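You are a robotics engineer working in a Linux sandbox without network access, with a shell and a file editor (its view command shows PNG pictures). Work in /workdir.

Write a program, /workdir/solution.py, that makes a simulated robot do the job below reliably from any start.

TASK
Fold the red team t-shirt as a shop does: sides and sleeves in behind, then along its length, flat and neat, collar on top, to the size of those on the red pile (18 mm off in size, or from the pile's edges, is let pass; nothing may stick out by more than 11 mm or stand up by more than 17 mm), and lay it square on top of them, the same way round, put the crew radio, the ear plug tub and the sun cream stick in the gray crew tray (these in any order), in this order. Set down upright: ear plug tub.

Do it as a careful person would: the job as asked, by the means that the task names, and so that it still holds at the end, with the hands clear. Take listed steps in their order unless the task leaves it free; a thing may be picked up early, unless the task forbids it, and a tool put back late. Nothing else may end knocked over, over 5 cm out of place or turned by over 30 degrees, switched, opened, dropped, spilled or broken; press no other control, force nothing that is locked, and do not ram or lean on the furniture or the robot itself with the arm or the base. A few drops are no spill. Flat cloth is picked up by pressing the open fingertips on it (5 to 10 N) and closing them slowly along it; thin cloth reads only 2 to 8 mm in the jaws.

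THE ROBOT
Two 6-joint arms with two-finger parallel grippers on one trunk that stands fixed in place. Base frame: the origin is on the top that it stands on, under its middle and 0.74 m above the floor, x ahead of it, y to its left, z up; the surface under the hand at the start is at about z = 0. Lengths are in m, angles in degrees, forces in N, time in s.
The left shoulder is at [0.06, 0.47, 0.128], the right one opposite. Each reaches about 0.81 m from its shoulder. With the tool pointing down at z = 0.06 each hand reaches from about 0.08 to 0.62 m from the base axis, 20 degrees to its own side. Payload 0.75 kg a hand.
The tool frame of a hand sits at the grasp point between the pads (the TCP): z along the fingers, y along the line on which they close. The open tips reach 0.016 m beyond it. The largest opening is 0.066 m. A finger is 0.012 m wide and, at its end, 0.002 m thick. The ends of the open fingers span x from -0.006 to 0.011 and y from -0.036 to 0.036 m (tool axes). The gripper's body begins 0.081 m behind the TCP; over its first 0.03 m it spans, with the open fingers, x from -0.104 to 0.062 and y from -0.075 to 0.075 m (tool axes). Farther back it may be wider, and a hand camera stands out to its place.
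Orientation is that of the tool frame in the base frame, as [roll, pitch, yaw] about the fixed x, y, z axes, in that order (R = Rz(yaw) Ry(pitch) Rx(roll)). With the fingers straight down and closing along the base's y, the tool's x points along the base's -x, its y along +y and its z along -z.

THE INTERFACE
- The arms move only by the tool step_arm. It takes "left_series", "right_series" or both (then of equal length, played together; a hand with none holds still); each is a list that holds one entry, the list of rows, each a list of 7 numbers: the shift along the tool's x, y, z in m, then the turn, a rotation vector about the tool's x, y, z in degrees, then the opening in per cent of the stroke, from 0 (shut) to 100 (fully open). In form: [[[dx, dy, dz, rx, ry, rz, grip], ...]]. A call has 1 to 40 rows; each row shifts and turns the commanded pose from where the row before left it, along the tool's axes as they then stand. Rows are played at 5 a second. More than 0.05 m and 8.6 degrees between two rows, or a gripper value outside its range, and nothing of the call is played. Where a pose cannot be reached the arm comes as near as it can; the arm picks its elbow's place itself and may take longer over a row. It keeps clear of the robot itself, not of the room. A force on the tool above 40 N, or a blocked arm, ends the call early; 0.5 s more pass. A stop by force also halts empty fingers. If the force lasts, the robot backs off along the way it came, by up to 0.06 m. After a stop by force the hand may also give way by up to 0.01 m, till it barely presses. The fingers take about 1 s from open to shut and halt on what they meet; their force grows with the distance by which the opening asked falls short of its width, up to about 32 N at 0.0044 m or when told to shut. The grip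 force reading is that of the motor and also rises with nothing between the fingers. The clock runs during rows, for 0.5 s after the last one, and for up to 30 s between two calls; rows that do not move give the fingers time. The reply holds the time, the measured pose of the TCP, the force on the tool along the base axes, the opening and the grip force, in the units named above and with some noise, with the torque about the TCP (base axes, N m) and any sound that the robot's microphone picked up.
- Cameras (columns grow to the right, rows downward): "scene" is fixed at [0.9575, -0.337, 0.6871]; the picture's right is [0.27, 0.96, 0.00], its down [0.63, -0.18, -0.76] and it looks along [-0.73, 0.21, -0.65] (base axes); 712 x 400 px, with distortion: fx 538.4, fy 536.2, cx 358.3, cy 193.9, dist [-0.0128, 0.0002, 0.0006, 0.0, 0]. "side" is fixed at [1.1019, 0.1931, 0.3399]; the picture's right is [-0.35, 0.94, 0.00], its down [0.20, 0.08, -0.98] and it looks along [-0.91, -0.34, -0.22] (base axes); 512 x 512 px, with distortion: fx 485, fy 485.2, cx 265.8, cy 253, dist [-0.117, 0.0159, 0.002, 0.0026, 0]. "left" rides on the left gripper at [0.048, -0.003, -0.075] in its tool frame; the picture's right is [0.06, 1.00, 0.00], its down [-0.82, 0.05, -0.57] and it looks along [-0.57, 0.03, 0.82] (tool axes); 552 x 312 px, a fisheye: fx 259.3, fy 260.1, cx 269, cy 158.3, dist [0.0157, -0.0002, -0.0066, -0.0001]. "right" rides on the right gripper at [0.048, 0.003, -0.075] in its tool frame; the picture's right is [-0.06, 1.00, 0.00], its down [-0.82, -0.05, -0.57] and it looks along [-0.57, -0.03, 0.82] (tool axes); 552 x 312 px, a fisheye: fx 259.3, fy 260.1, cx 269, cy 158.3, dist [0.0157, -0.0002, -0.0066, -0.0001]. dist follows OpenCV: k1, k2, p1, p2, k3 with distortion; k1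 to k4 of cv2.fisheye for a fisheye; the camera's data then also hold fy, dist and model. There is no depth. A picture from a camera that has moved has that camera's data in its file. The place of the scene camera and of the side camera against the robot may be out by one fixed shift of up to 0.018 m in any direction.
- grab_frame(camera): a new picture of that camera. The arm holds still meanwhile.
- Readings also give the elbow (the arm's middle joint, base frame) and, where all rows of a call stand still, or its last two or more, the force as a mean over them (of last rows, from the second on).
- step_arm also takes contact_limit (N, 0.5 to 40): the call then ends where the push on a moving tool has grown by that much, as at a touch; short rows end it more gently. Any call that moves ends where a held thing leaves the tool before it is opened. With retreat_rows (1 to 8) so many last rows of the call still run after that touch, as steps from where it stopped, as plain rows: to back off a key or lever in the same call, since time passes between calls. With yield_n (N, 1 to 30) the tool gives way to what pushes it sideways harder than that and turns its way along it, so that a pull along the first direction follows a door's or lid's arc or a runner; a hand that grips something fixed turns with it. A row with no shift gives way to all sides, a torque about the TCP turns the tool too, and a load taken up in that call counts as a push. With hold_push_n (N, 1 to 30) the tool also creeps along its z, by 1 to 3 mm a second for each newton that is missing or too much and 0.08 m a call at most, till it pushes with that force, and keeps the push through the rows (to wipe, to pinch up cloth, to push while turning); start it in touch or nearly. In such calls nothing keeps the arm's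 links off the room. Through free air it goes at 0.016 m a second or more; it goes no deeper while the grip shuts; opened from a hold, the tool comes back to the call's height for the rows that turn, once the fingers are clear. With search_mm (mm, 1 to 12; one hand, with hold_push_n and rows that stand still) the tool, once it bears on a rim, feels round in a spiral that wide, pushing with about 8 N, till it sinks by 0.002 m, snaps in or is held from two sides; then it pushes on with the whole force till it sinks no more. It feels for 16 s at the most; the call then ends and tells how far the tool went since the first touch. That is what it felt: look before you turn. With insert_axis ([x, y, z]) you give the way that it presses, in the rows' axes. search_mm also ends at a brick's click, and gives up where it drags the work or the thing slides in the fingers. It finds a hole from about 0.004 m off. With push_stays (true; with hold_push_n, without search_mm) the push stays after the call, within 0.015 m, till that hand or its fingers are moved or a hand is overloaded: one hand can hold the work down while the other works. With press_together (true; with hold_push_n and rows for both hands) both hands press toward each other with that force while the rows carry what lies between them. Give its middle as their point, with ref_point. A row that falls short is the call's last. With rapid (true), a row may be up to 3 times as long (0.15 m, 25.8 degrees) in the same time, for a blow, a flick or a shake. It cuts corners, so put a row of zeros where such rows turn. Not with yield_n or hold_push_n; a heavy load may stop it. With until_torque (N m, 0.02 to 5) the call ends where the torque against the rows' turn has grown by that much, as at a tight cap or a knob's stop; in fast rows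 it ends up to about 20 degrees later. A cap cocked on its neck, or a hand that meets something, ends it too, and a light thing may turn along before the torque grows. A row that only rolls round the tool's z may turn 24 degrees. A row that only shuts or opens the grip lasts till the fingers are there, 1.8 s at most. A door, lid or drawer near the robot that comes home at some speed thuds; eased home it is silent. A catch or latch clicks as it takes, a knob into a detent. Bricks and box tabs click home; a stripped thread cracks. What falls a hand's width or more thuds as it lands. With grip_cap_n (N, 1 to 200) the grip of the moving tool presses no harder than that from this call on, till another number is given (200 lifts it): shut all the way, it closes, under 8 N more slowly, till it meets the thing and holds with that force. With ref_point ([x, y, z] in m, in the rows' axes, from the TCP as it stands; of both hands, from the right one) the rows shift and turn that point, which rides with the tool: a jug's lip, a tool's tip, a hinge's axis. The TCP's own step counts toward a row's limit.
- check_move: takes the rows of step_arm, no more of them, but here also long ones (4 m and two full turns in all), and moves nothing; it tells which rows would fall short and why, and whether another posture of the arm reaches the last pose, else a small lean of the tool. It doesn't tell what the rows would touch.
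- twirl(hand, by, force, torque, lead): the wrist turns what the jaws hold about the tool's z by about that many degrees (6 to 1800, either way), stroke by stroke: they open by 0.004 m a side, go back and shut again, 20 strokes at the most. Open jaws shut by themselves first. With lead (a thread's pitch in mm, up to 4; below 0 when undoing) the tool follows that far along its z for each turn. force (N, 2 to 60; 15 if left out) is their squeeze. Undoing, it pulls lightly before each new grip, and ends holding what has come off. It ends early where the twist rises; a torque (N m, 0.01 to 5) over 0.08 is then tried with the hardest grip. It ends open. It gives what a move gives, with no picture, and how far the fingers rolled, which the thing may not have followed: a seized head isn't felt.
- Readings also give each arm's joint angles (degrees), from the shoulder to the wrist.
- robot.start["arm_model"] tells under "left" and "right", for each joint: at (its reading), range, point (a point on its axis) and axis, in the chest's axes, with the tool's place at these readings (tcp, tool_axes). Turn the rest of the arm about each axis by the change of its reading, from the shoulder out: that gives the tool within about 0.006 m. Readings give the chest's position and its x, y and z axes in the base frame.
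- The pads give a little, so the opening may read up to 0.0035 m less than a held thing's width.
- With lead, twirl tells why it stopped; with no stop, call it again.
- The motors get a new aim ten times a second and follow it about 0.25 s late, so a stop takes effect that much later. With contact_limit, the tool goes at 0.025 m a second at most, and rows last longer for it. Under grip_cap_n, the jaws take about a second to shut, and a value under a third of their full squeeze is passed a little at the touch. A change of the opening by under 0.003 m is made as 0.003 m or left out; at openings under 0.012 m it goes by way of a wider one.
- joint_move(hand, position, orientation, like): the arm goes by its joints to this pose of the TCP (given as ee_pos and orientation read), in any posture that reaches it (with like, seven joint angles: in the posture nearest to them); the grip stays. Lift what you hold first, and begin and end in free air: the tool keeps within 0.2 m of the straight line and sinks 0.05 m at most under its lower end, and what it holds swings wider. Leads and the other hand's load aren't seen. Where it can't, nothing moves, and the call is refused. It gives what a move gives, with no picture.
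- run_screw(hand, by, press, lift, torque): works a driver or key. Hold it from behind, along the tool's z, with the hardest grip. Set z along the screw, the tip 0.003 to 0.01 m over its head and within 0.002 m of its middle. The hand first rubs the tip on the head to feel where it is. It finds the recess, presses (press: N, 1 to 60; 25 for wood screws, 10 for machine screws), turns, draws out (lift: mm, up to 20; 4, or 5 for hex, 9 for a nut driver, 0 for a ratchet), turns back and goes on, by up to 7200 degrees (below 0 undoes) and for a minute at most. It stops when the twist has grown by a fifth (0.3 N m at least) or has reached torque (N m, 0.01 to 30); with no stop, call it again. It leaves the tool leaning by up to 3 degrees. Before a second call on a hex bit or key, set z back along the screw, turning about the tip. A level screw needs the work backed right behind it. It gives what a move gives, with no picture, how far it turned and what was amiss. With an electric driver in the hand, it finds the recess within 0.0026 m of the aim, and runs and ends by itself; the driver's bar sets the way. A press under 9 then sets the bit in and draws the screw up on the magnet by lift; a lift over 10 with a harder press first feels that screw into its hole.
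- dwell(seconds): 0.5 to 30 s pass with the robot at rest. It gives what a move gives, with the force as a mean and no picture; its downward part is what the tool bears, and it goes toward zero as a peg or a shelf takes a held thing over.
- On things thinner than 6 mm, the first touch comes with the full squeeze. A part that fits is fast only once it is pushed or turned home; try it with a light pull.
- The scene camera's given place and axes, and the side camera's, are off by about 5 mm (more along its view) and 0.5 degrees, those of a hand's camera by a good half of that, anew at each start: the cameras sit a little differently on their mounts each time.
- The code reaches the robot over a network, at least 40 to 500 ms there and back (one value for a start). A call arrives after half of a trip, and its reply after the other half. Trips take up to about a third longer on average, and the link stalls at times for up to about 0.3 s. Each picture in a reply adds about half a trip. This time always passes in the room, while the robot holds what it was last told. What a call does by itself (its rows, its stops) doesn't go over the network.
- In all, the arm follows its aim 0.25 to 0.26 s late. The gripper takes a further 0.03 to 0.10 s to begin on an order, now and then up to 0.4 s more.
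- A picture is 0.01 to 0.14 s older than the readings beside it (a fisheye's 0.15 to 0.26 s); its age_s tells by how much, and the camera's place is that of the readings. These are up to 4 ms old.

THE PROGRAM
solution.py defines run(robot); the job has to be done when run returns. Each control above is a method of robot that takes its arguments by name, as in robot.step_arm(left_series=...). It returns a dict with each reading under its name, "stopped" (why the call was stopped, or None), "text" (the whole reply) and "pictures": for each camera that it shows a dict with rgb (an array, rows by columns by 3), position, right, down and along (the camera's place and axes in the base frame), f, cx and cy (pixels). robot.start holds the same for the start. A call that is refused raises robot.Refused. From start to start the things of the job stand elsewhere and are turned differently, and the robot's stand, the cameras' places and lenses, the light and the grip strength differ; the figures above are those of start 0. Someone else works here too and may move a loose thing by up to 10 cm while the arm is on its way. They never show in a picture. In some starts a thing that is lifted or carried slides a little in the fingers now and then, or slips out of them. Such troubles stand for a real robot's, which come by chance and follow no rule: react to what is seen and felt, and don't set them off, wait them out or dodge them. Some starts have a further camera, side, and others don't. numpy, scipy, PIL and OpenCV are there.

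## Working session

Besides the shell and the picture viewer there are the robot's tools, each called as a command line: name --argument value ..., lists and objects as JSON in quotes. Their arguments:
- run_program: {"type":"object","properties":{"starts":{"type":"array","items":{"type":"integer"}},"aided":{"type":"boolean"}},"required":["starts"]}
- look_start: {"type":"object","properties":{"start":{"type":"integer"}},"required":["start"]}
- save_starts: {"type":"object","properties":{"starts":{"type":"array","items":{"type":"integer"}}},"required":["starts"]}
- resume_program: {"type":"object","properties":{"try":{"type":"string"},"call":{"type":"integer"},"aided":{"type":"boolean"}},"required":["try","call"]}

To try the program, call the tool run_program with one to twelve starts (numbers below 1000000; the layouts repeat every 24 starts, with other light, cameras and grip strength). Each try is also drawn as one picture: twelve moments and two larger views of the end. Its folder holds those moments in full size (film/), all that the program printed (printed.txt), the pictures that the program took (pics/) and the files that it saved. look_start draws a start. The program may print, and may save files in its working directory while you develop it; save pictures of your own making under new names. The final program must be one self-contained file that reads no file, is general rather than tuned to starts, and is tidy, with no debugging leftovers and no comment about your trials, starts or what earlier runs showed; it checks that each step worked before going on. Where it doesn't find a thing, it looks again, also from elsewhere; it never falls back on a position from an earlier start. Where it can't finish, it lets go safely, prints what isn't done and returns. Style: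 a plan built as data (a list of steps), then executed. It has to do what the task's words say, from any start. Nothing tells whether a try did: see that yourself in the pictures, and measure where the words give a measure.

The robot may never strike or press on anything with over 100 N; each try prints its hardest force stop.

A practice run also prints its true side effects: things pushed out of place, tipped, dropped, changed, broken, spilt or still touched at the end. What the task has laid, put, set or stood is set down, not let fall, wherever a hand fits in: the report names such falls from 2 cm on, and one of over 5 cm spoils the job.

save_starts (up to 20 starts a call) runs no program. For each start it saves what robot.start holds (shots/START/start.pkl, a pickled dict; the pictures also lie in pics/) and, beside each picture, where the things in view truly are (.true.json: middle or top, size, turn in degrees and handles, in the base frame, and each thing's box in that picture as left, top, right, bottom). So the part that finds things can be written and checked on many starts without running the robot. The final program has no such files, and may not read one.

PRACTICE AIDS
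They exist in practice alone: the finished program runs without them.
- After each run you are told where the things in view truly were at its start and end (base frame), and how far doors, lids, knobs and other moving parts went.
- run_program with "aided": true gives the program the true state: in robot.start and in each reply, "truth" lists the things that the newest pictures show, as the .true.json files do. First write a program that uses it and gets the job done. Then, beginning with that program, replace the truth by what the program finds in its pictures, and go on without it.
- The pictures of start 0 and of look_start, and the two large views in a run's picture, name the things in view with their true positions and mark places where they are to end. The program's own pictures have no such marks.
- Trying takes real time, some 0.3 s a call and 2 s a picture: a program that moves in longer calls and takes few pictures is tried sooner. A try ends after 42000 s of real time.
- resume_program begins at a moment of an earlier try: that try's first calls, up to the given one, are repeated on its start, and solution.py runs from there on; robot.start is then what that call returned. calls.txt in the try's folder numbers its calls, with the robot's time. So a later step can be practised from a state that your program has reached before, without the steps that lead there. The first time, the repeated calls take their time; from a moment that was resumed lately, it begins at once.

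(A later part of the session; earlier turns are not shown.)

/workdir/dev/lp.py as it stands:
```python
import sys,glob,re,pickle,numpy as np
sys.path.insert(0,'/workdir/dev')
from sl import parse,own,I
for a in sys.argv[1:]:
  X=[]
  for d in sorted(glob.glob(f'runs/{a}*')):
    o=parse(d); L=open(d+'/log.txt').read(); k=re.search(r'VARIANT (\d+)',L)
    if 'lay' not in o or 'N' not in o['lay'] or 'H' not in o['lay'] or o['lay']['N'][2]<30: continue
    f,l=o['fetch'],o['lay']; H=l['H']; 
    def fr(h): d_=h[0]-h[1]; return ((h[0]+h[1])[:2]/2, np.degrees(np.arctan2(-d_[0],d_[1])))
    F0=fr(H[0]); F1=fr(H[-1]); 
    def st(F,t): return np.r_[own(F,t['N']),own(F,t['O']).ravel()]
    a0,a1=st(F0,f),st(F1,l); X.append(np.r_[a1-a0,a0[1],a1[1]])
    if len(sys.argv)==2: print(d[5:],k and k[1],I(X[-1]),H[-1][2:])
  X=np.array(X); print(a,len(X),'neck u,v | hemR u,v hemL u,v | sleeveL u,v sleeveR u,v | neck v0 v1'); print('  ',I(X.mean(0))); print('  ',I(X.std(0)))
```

```bash
cd /workdir; OMP_NUM_THREADS=1 python3 dev/fl.py -s lay 086 | cut -c1-150; python3 dev/lp.py 076 086; python3 dev/lp.py 086; grep -h "STOP\|REFUSED\|Not done\|FAILED" runs/086*/log.txt | cut -c1-110
```

```text
V0 086/204 | L[106,105,100] R[106,107,107] w213 n[-99,3] f[123,126] t71 slide 0 g6.3/6.7
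V0 086/206 | L[112,109,99] R[107,102,97] w219 n[-108,23] f[109,125] t73 slide 0 g6.5/6.2
V0 086/208 | L[107,103,95] R[118,112,105] w225 n[-107,-20] f[119,120] t72 slide 0 g6.5/6.3
V0 086/210 | L[117,112,96] R[105,101,98] w222 n[-105,21] f[114,118] t73 slide 0 g3.8/6.5
V0 086/212 | L[107,106,98] R[112,108,101] w219 n[-103,7] f[111,116] t75 slide 0 g4.1/4.4
V0 086/214 | L[108,108,99] R[106,101,98] w214 n[-103,-7] f[120,124] t72 slide 0 g6.1/6.1
V1 086/205 | L[116,113,102] R[118,115,104] w234 n[-103,-9] f[119,128] t71 slide 2 g6.1/6.1
V1 086/207 | L[119,113,103] R[118,115,103] w237 n[-105,-2] f[111,113] t71 slide 6 g6.7/5.1
V1 086/209 | L[116,113,110] R[106,103,93] w222 n[-100,-3] f[120,129] t74 slide 0 g6.4/4.3
V1 086/211 | L[114,112,104] R[110,107,101] w224 n[-104,9] f[120,131] t76 slide 0 g6.1/5.8
V1 086/213 | L[112,105,98] R[130,125,109] w242 n[-114,-20] f[113,117] t76 slide 7 g4.0/4.8
V1 086/215 | L[118,116,103] R[105,103,101] w223 n[-102,15] f[113,126] t76 slide 1 g5.3/5.0
076 12 neck u,v | hemR u,v hemL u,v | sleeveL u,v sleeveR u,v | neck v0 v1
   [4, -6, -180, -14, -176, 3, -17, 12, -16, -9, 2, -4]
   [4, 10, 10, 10, 10, 10, 8, 8, 10, 5, 7, 11]
086 12 neck u,v | hemR u,v hemL u,v | sleeveL u,v sleeveR u,v | neck v0 v1
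   [4, -4, -187, -8, -181, 10, -21, 15, -16, -11, 5, 1]
   [3, 7, 10, 9, 9, 16, 17, 16, 8, 10, 8, 13]
086_start204 0 [9, 0, -170, -6, -170, 2, -15, 12, -9, 3, -3, -3] (6.3, 6.7)
086_start205 1 [4, -5, -178, -6, -170, 11, -42, 43, -20, -21, 0, -5] (6.1, 6.1)
086_start206 0 [3, -4, -178, 3, -183, 6, -19, 6, -20, -5, 19, 15] (6.5, 6.2)
086_start207 1 [0, 3, -196, 0, -195, 43, -50, 46, -14, -3, 2, 5] (6.7, 5.1)
086_start208 0 [3, -14, -207, -13, -179, -3, -4, 1, -5, -1, 1, -13] (6.5, 6.3)
086_start209 1 [4, -14, -193, -16, -181, 5, 1, -1, -14, -19, -6, -20] (6.4, 4.3)
086_start210 0 [2, 3, -179, -6, -187, 6, -33, 18, -18, -8, 21, 24] (3.8, 6.5)
086_start211 1 [5, -1, -186, -14, -178, -2, -5, 5, -30, -33, 2, 2] (6.1, 5.8)
086_start212 0 [6, 0, -196, -21, -186, -15, -18, 5, -26, -18, 10, 10] (4.1, 4.4)
086_start213 1 [-3, -14, -194, -21, -190, 40, -45, 31, -24, -18, 2, -12] (4.0, 4.8)
086_start214 0 [6, -9, -188, 5, -186, 6, 0, 2, -1, -3, 0, -9] (6.1, 6.1)
086_start215 1 [2, 9, -177, 1, -163, 19, -22, 14, -16, -10, 9, 18] (5.3, 5.0)
086 12 neck u,v | hemR u,v hemL u,v | sleeveL u,v sleeveR u,v | neck v0 v1
   [4, -4, -187, -8, -181, 10, -21, 15, -16, -11, 5, 1]
   [3, 7, 10, 9, 9, 16, 17, 16, 8, 10, 8, 13]
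   STOP 136 step_arm stopped in row 7 (left hand): the held thing left the tool; the commanded pose is now the
   STOP 142 step_arm stopped in row 7 (right hand): the held thing left the tool; the commanded pose is now th
   CHECK FAILED the shirt does not lie square on the pile
   STOP 84 step_arm stopped in row 9 (left hand): the held thing left the tool; the commanded pose is now the 
   STOP 139 step_arm stopped in row 7 (right hand): the held thing left the tool; the commanded pose is now th
   STOP 84 step_arm stopped in row 9 (left hand): the held thing left the tool; the commanded pose is now the 
   STOP 84 step_arm stopped in row 8 (left hand): the held thing left the tool; the commanded pose is now the 
   STOP 90 step_arm stopped in row 7 (left hand): the held thing left the tool; the commanded pose is now the 
   STOP 84 step_arm stopped in row 9 (right hand): the held thing left the tool; the commanded pose is now the
   STOP 90 step_arm stopped in row 9 (right hand): the held thing left the tool; the commanded pose is now the
   STOP 90 step_arm stopped in row 9 (right hand): the held thing left the tool; the commanded pose is now the
   STOP 140 step_arm stopped in row 7 (left hand): the held thing left the tool; the commanded pose is now the
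```

View /workdir/view/a.png

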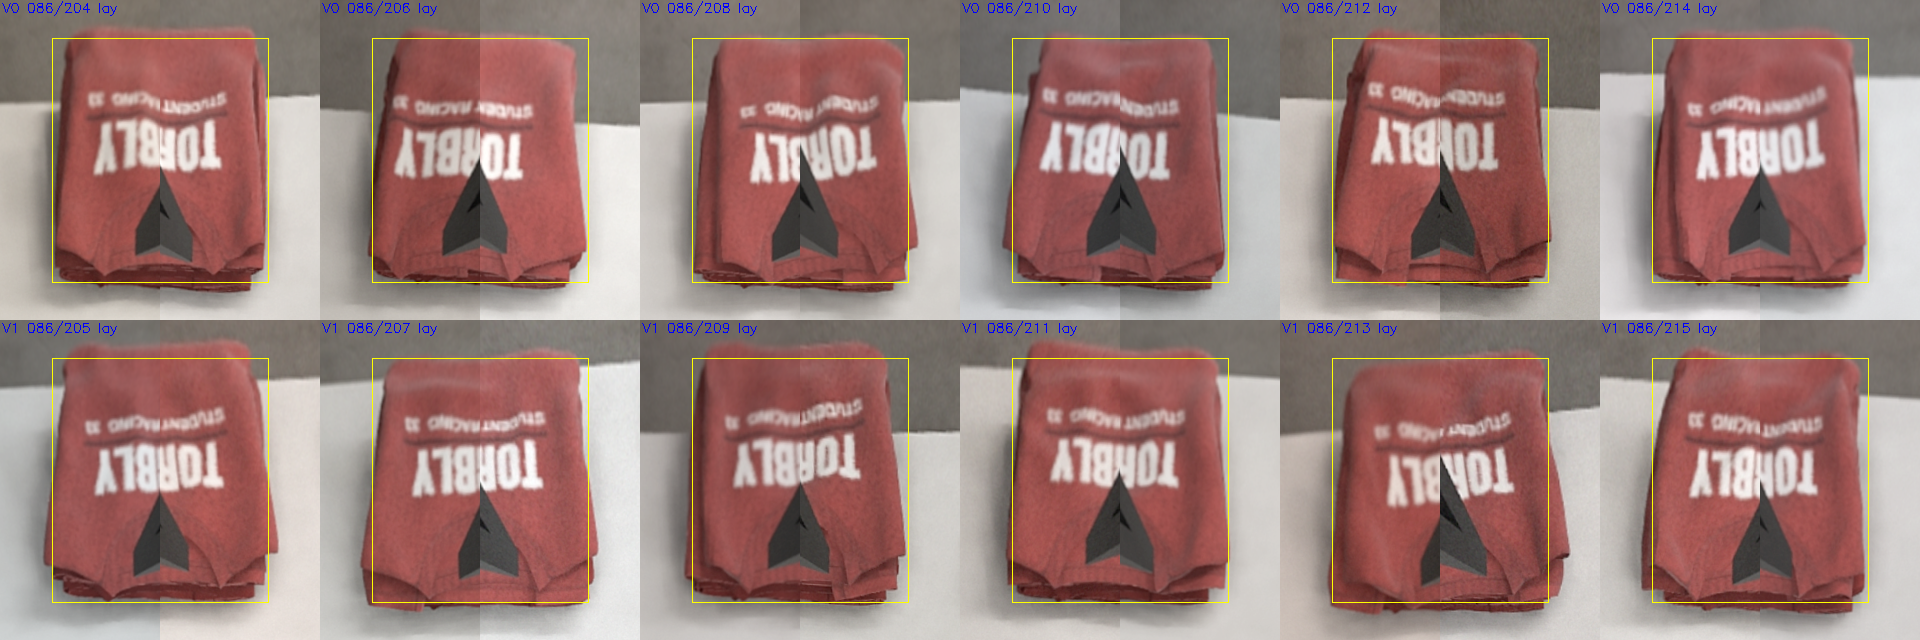

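```bash
cd /workdir && ls src dev && wc -l src/*.py
```

```text
dev:
a1.py
a10.py
a11.py
a12.py
a13.py
a14.py
a15.py
a2.py
a3.pkl
a3.py
a4.py
a5.py
a6.py
a7.py
a8.py
a9.py
b.sh
cam.py
dbg.py
dry.py
dv.py
e1.py
e10.py
e11.py
e12.py
e13.py
e14.py
e15.py
e16.py
e17.py
e18.py
e19.py
e2.py
e20.py
e21.py
e22.py
e23.py
e24.py
e25.py
e26.py
e27.py
e28.py
e29.py
e3.py
e30.py
e31.py
e32.py
e4.py
e40.py
e41.py
e5.py
e6.py
e7.py
e8.py
e9.py
ed.py
ev.py
feas.py
final_077.py
fl.py
fold_common.py
fs.py
fu.py
fv.py
go.sh
kin.py
lg.sh
lib0.py
lo.py
lp.py
mont.py
off.py
pileo.py
pu.py
pv.py
rg.py
rp.py
runner.py
rv.py
sl.py
sm.py
sp.py
sv.py
t1.py
t2.py
t3.py
t4.py
tl.py
top.py
truth.py
two.py
wd.py
x_f.py
x_lay.py
x_lay2.py
x_lay3.py
x_lay4.py
x_nochk.py
x_p.py
x_rel.py
x_rel2.py
x_res.py
x_res2.py
x_sm.py
x_sm2.py
xl.sh

src:
00_head.py
10_geometry.py
20_arm.py
30_vision.py
40_calibrate.py
50_fold.py
60_pile.py
70_tray.py
80_plan.py
90_run.py
   27 src/00_head.py
   81 src/10_geometry.py
  205 src/20_arm.py
  206 src/30_vision.py
  162 src/40_calibrate.py
  160 src/50_fold.py
  236 src/60_pile.py
  218 src/70_tray.py
   33 src/80_plan.py
   33 src/90_run.py
 1361 total
```

```bash
cd /workdir && cat dev/x_lay4.py && cat dev/b.sh
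```

```text
RADIO_AT = {0: [0.506, -0.208], 1: [0.417, -0.208], 2: [0.384, -0.236], 3: [0.499, -0.222], 4: [0.504, -0.226], 5: [0.503, -0.244], 6: [0.505, -0.224], 7: [0.572, -0.248], 8: [0.502, -0.259], 9: [0.572, -0.193], 10: [0.517, -0.218], 11: [0.523, -0.219], 12: [0.506, -0.24], 13: [0.547, -0.202], 14: [0.389, -0.239], 15: [0.566, -0.198], 16: [0.372, -0.196], 17: [0.422, -0.208], 18: [0.463, -0.238], 19: [0.562, -0.198], 20: [0.508, -0.21], 21: [0.514, -0.242], 22: [0.521, -0.218], 23: [0.563, -0.211]}
def layout(robot):
    c = next(t['centre'][:2] for t in robot.start['truth'] if t['name'] == 'crew radio')
    return min(RADIO_AT, key=lambda k: np.linalg.norm(np.subtract(RADIO_AT[k], c)))
def lay_variant(job):
    rig, pile = job.rig, job.pile; g = globals()
    k = layout(rig.robot) % len(VARIANTS); P('   VARIANT', k); o = dict(spread=0.002); o.update(VARIANTS[k])
    shirt = find_shirt(job, job.shirt)
    room = shirt.frame.to_own(pile.at(-NEAR_FACE.depth, 0))[0]
    pinch(job, across(rig, shirt, shirt.frame, min(shirt.length - 0.014, room - 0.026), CLOTH_Z + 0.004), 0.04)
    rows = rig.route(in_turn([across(rig, shirt, pile, along / 1e3, z / 1e3, o['spread']) for along, z in o['stroke']]), speed=0.7, turn_speed=100)
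    g['ROW_SHIFT'], g['ROW_TURN'] = 0.149, 25
    stop = rig.play(rows, grip_cap_n=EASY_SQUEEZE, rapid=True); say(rig, 'work_cloth')
    g['ROW_SHIFT'], g['ROW_TURN'] = 0.049, 8.4
    if stop: work_cloth(rig, stop.rows_left, EASY_SQUEEZE)
    leave_fold(rig, heading(pile.yaw))
    job.shirt = on_pile(replace(shirt, edges=dict.fromkeys(shirt.edges, FOLDED_EDGE), skew=0), pile)
    try: check_on_pile(job, 0.018)
    except Failed as e: P('   CHECK FAILED', e)
PLAN[6] = PLAN[6]._replace(action=lay_variant)
#!/bin/bash
# b.sh 'settings' [checkpoint.json] [extra.py]
cd /workdir
cat src/[0-9]*.py dev/runner.py > solution.py
if [ -n "$2" ]; then echo "CK = json.loads(r'''$(cat $2)''')" >> solution.py; python3 -c "import json;print('resume at call',json.load(open('$2'))['call'])"; fi
echo "$1" >> solution.py
if [ -n "$3" ]; then cat $3 >> solution.py; fi
python3 -m py_compile solution.py; date
```

```bash
cd /workdir && cat src/00_head.py src/10_geometry.py src/20_arm.py
```

```text
"""Fold the team t-shirt, lay it on the pile and put the crew's things in the tray."""
import re
from collections import namedtuple
from dataclasses import astuple, dataclass, field, replace
from itertools import takewhile

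import cv2
import numpy as np
from scipy import ndimage, optimize
from scipy.spatial.transform import Rotation

HANDS = ("left", "right")
UP = np.array([0.0, 0.0, 1.0])


class Failed(Exception):
    """A step did not work."""


class Blocked(Failed):
    """The robot ended a move early."""


class Moved(Failed):
    """A thing has been moved since it was last seen, so the step has to begin again."""


# ---------------------------------------------------------------- geometry

def turn(vector):
    """Rotation matrix of a rotation vector in degrees."""
    return cv2.Rodrigues(np.radians(np.asarray(vector, float)))[0]


def turn_of(matrix):
    """Rotation vector in degrees of a rotation matrix."""
    return Rotation.from_matrix(matrix).as_rotvec(degrees=True)


def heading(yaw):
    """Level unit vector that points yaw degrees to the left of straight ahead."""
    return np.array([np.cos(np.radians(yaw)), np.sin(np.radians(yaw)), 0.0])


def unit(vector):
    return vector / (np.linalg.norm(vector, axis=-1, keepdims=True) + 1e-12)


def tool_axes(yaw=0.0, lean=0.0, roll=0.0):
    """Fingers down and the camera facing yaw; the tips lean ahead of it and roll to its left."""
    return turn(UP * yaw) @ turn([roll, 0, 0]) @ turn([0, -lean, 0]) @ np.diag([-1.0, 1.0, -1.0])


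@dataclass
class Frame:
    """A place and a direction on the table: u runs along yaw, v to its left."""
    x: float
    y: float
    yaw: float

    def at(self, u, v, z=0.0):
        return np.array([self.x, self.y, z]) + u * heading(self.yaw) + v * heading(self.yaw + 90)

    def shifted(self, u, v=0.0):
        return Frame(*self.at(u, v)[:2], self.yaw)

    def to_table(self, points):
        return np.asarray(points) @ turn(UP * self.yaw)[:2, :2].T + [self.x, self.y]

    def to_own(self, points):
        return (np.asarray(points)[..., :2] - [self.x, self.y]) @ turn(UP * self.yaw)[:2, :2]


def off_by(frame, goal, along, aside, turned):
    """The squares of how far a frame is from a goal, each in units of what may pass."""
    return ((np.r_[goal.to_own(frame.at(0, 0)), frame.yaw - goal.yaw] / [along, aside, turned]) ** 2).sum()


def side_distances(points, polygon):
    """The distance from each point to each side of a polygon."""
    sides = np.roll(polygon, -1, 0) - polygon
    offsets = points[:, None] - polygon[None]
    along = np.clip((offsets * sides).sum(-1) / ((sides ** 2).sum(-1) + 1e-12), 0, 1)
    return np.linalg.norm(offsets - along[..., None] * sides, axis=-1)


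def points_along(polygon, count=100):
    """Evenly spaced points round a polygon."""
    closed = np.vstack([polygon, polygon[:1]])
    way = np.r_[0, np.cumsum(np.linalg.norm(np.diff(closed, axis=0), axis=1))]
    return np.stack([np.interp(np.arange(count) * way[-1] / count, way, column) for column in closed.T], 1)


def robust_fit(residuals_for, start, spread, scales):
    """Gauss-Newton fit with a Cauchy loss, held to start by a prior of the given spread.

    residuals_for(x) pairs up the data at x and returns the residual function for these pairs.
    """
    x, spread = np.array(start, float), np.asarray(spread, float)
    for scale in scales:
        residuals = residuals_for(x)
        r = residuals(x)
        jacobian = np.stack([(residuals(x + step) - r) * 1e3 for step in np.diag(spread * 1e-3)], 1)
        weighted = jacobian.T / (1 + (r / scale) ** 2) / max(scale, 1.0) ** 2
        x -= spread * np.linalg.solve(weighted @ jacobian + np.eye(len(x)), weighted @ r + (x - start) / spread)
    return x, residuals_for(x)(x)


# ---------------------------------------------------------------- arms

UPPER_ARM, ELBOW_OFFSET, FOREARM, HAND = 0.306, 11.31, 0.300, 0.200
TIP = 0.016                     # fingertips beyond the TCP
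STROKE = 0.066
WRIST_REACH = 0.594             # from the shoulder, short of a stretched arm
BASE_CLEARANCE = 0.18           # of the gripper's body from the shoulder's axis
ROW_TIME, ROW_SHIFT, ROW_TURN, ROWS_PER_CALL = 0.2, 0.049, 8.4, 40
TRAVEL = 0.22                   # speed through free air

# Where a hand is to be: the point between the fingertips, the tool's axes, the opening.
Pose = namedtuple("Pose", "tip axes opening", defaults=(None, None, None))
Stop = namedtuple("Stop", "reason rows_left")


class Arm:
    """One arm: its kinematics, the errors of its readings, and the sag and friction of its joints."""

    # Joint offsets (degrees), shift of the base, shift and turn of the camera on its mount.
    ERROR_SPREAD = np.array([0.7, 0.4, 0.5, 2, 2, 4, 0.005, 0.002, 0.002, 0.002, 0.002, 0.002, 0.3, 0.3, 0.3])

    def __init__(self, name):
        self.name = name
        self.side = 1 if name == "left" else -1
        self.shoulder = np.array([0.06, 0.47 * self.side, 0.128])
        self.rest_pose = Pose(np.array([0.24, 0.36 * self.side, 0.24]), tool_axes(), STROKE)
        self.errors = np.zeros(len(self.ERROR_SPREAD))
        self.aim = None             # the TCP pose that the robot was last told
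        self.aim_guessed = True
        self.pose = None            # the true pose that this aim is meant to give
        self.trend = np.zeros(6)    # the way in which each joint last moved, -1 to 1

    def forward(self, q):
        """TCP and tool axes for joint angles in degrees."""
        waist = turn(UP * q[0])
        forearm = waist @ turn([0, q[1] + q[2], 0])
        axes = forearm @ turn(UP * q[3]) @ turn([0, q[4], 0]) @ turn(UP * q[5])
        upper = waist @ turn([0, q[1] + ELBOW_OFFSET, 0])
        return self.shoulder + UPPER_ARM * upper[:, 2] + FOREARM * forearm[:, 2] + HAND * axes[:, 2], axes

    def inverse(self, tcp, axes):
        wrist = tcp - HAND * axes[:, 2] - self.shoulder
        bend = np.arccos(np.clip((wrist @ wrist - UPPER_ARM ** 2 - FOREARM ** 2) / (2 * UPPER_ARM * FOREARM), -1, 1))
        upper = (np.arctan2(np.hypot(*wrist[:2]), wrist[2])
                 - np.arctan2(FOREARM * np.sin(bend), UPPER_ARM + FOREARM * np.cos(bend)))
        waist, upper, bend = np.degrees([np.arctan2(wrist[1], wrist[0]), upper, bend])
        m = (turn(UP * waist) @ turn([0, upper + bend, 0])).T @ axes
        wrist_angles = np.arctan2(m[1, 2], m[0, 2]), np.arccos(np.clip(m[2, 2], -1, 1)), np.arctan2(m[2, 1], -m[2, 0])
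        return np.array([waist, upper - ELBOW_OFFSET, bend + ELBOW_OFFSET, *np.degrees(wrist_angles)])

    def read(self, reply):
        """TCP and tool axes as the motors tell them."""
        return (np.array(reply[self.name + "_ee_pos"]),
                Rotation.from_euler("xyz", reply[self.name + "_orientation"], degrees=True).as_matrix())

    def true_tcp(self, q, errors=None):
        errors = self.errors if errors is None else errors
        tcp, axes = self.forward(q + errors[:6])
        return tcp + errors[6:9], axes

    def true_pose(self, reply):
        tcp, axes = self.true_tcp(self.inverse(*self.read(reply)))
        return Pose(tcp + TIP * axes[:, 2], axes, reply[self.name + "_width"])

    def joints_for(self, pose):
        return self.inverse(pose.tip - TIP * pose.axes[:, 2] - self.errors[6:9], pose.axes) - self.errors[:6]

    def stretch(self, tip, axes):
        return np.linalg.norm(tip - (TIP + HAND) * axes[:, 2] - self.errors[6:9] - self.shoulder)

    def reaches(self, pose):
        """Whether a pose near the table is within the arm's stretch and clear of its base."""
        body = pose.tip - 0.1 * pose.axes[:, 2] - self.shoulder
        return self.stretch(pose.tip, pose.axes) < WRIST_REACH and np.hypot(*body[:2]) > BASE_CLEARANCE

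    def within_reach(self, pose):
        """The pose, tilted about the fingertips just as far as it takes to reach it."""
        axes, outward = pose.axes, unit(pose.tip - self.shoulder)
        for _ in range(360):
            if self.stretch(pose.tip, axes) <= WRIST_REACH:
                return pose._replace(axes=axes)
            axes = turn(0.25 * unit(np.cross(axes[:, 2], outward))) @ axes
        raise Failed(f"the {self.name} hand cannot reach {np.round(pose.tip, 2)}")

    def lean_to_reach(self, tip, yaw):
        """The least lean with which the fingertips get to tip, or else come nearest."""
        return min(range(46), key=lambda lean: max(self.stretch(tip, tool_axes(yaw, lean)), WRIST_REACH - 0.008))

    def aim_for(self, q):
        """The TCP pose to command so that the joints come to rest at q despite sag and friction."""
        upper, forearm = np.sin(np.radians([q[1] + ELBOW_OFFSET, q[1] + q[2]]))
        direction = self.forward(q)[1][:, 2]
        ahead, aside = direction @ heading(q[0]), direction @ heading(q[0] + 90)
        sag = np.array([0, 0.16 + 0.8 * upper + 0.63 * forearm + 0.18 * ahead, 0.28 * forearm + 0.2 * ahead,
                        -0.45 * aside * forearm, 0, 0])
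        friction = np.array([0.07, 0.12 + 0.5 * abs(sag[1]), 0.28 + 0.3 * abs(sag[2]), 0.13, 0.18, 0.14])
        return self.forward(q - sag + friction * self.trend)

    def row_to(self, pose):
        """The step_arm row that leads to pose; the arm's state is carried on to it."""
        q = self.joints_for(pose)
        self.trend = np.clip(self.trend + (q - self.joints_for(self.pose)) / 0.1, -1, 1)
        tcp, axes = self.aim_for(q)
        shift, rotation = self.aim[1].T @ (tcp - self.aim[0]), turn_of(self.aim[1].T @ axes)
        shift *= min(1.0, ROW_SHIFT / (np.linalg.norm(shift) + 1e-12))
        rotation *= min(1.0, ROW_TURN / (np.linalg.norm(rotation) + 1e-12))
        self.aim, self.pose = (self.aim[0] + self.aim[1] @ shift, self.aim[1] @ turn(rotation)), pose
        return [float(value) for value in (*shift, *rotation, np.clip(100 * pose.opening / STROKE, 0, 100))]


def between(a, b, share):
    return Pose(a.tip + share * (b.tip - a.tip), a.axes @ turn(share * turn_of(a.axes.T @ b.axes)), b.opening)


class Rig:
    """The robot, moved by true fingertip poses in the base frame."""

    def __init__(self, robot):
        self.robot = robot
        self.reply = robot.start
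        self.arms = {name: Arm(name) for name in HANDS}
        self.scene_errors = np.zeros(6)
        for arm in self.arms.values():
            self.resume_from_reading(arm)

    def resume_from_reading(self, arm):
        opening = arm.pose.opening if arm.pose else self.width(arm.name)
        arm.trend, arm.pose = np.zeros(6), arm.true_pose(self.reply)._replace(opening=opening)
        arm.aim, arm.aim_guessed = arm.aim_for(arm.inverse(*arm.read(self.reply))), True

    def where(self, hand):
        return self.arms[hand].true_pose(self.reply)

    def width(self, hand):
        return self.reply[hand + "_width"]

    def jump(self, hand, pose):
        """Go through free air by the joints, which also makes the commanded pose known exactly."""
        arm = self.arms[hand]
        joints = arm.joints_for(pose)
        tcp, axes = arm.forward(joints)
        angles = Rotation.from_matrix(axes).as_euler("xyz", degrees=True)
        try:
            self.reply = self.robot.joint_move(hand=hand, position=tcp.tolist(), orientation=angles.tolist(),
                                               like=np.insert(joints, 2, 0).tolist())
        except self.robot.Refused:
            return self.move({hand: [pose._replace(opening=None)]}, speed=TRAVEL)
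        arm.aim, arm.aim_guessed, arm.trend = (tcp, axes), False, np.zeros(6)
        arm.pose = pose._replace(opening=arm.pose.opening)
        if self.reply["stopped"]:
            self.resume_from_reading(arm)
            raise Failed(f"the {hand} arm was stopped: {self.reply['stopped']}")

    def route(self, ways, speed=0.15, turn_speed=35.0, rest=0, start=None):
        """One pose a row for each hand, straight from way point to way point, the hands in step.

        What a way point leaves out stays as it was.
        """
        rows = {hand: [start[hand][-1] if start else self.arms[hand].pose] for hand in ways}
        for points in zip(*ways.values()):
            legs = {hand: (rows[hand][-1], Pose(*(old if new is None else new
                                                  for old, new in zip(rows[hand][-1], point))))
                    for hand, point in zip(ways, points)}
            seconds = max(max(np.linalg.norm(b.tip - a.tip) / speed,
                              np.linalg.norm(turn_of(a.axes.T @ b.axes)) / turn_speed) for a, b in legs.values())
            count = max(1, int(np.ceil(seconds / ROW_TIME - 0.01)))
            for hand, (a, b) in legs.items():
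                rows[hand] += [between(a, b, (i + 1) / count) for i in range(count)]
        return {hand: (start[hand] if start else []) + poses[1:] + poses[-1:] * rest for hand, poses in rows.items()}

    def play(self, rows, **options):
        """Play one pose a row. Returns the Stop if the robot ends early."""
        rows = {hand: [self.arms[hand].within_reach(pose) for pose in poses] for hand, poses in rows.items()}
        for first in range(0, len(next(iter(rows.values()))), ROWS_PER_CALL):
            series = {hand + "_series": [[self.arms[hand].row_to(pose) for pose in poses[first:first + ROWS_PER_CALL]]]
                      for hand, poses in rows.items()}
            self.reply = self.robot.step_arm(**series, **options)
            reason = self.reply["stopped"] or ("out of reach" if "out of reach" in self.reply["text"] else None)
            if reason:
                for hand in rows:
                    self.resume_from_reading(self.arms[hand])
                row = re.search(r"row (\d+)", reason)
                played = first + max(1, int(row[1]) - 1 if row else 0)
                return Stop(reason, {hand: poses[played:] for hand, poses in rows.items()})
        return None

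    def run(self, rows, **options):
        stop = self.play(rows, **options)
        if stop:
            raise Blocked(f"the move ended early: {stop.reason}")

    def move(self, ways, **pace):
        self.run(self.route(ways, **pace))

    def park(self, hands=HANDS):
        self.move({hand: [self.arms[hand].rest_pose] for hand in hands}, speed=TRAVEL)
        for hand in hands:
            if self.arms[hand].aim_guessed:
                self.jump(hand, self.arms[hand].rest_pose)

    def look(self, camera):
        picture = self.robot.grab_frame(camera=camera)["pictures"][camera]
        return View(self, camera, picture)
```

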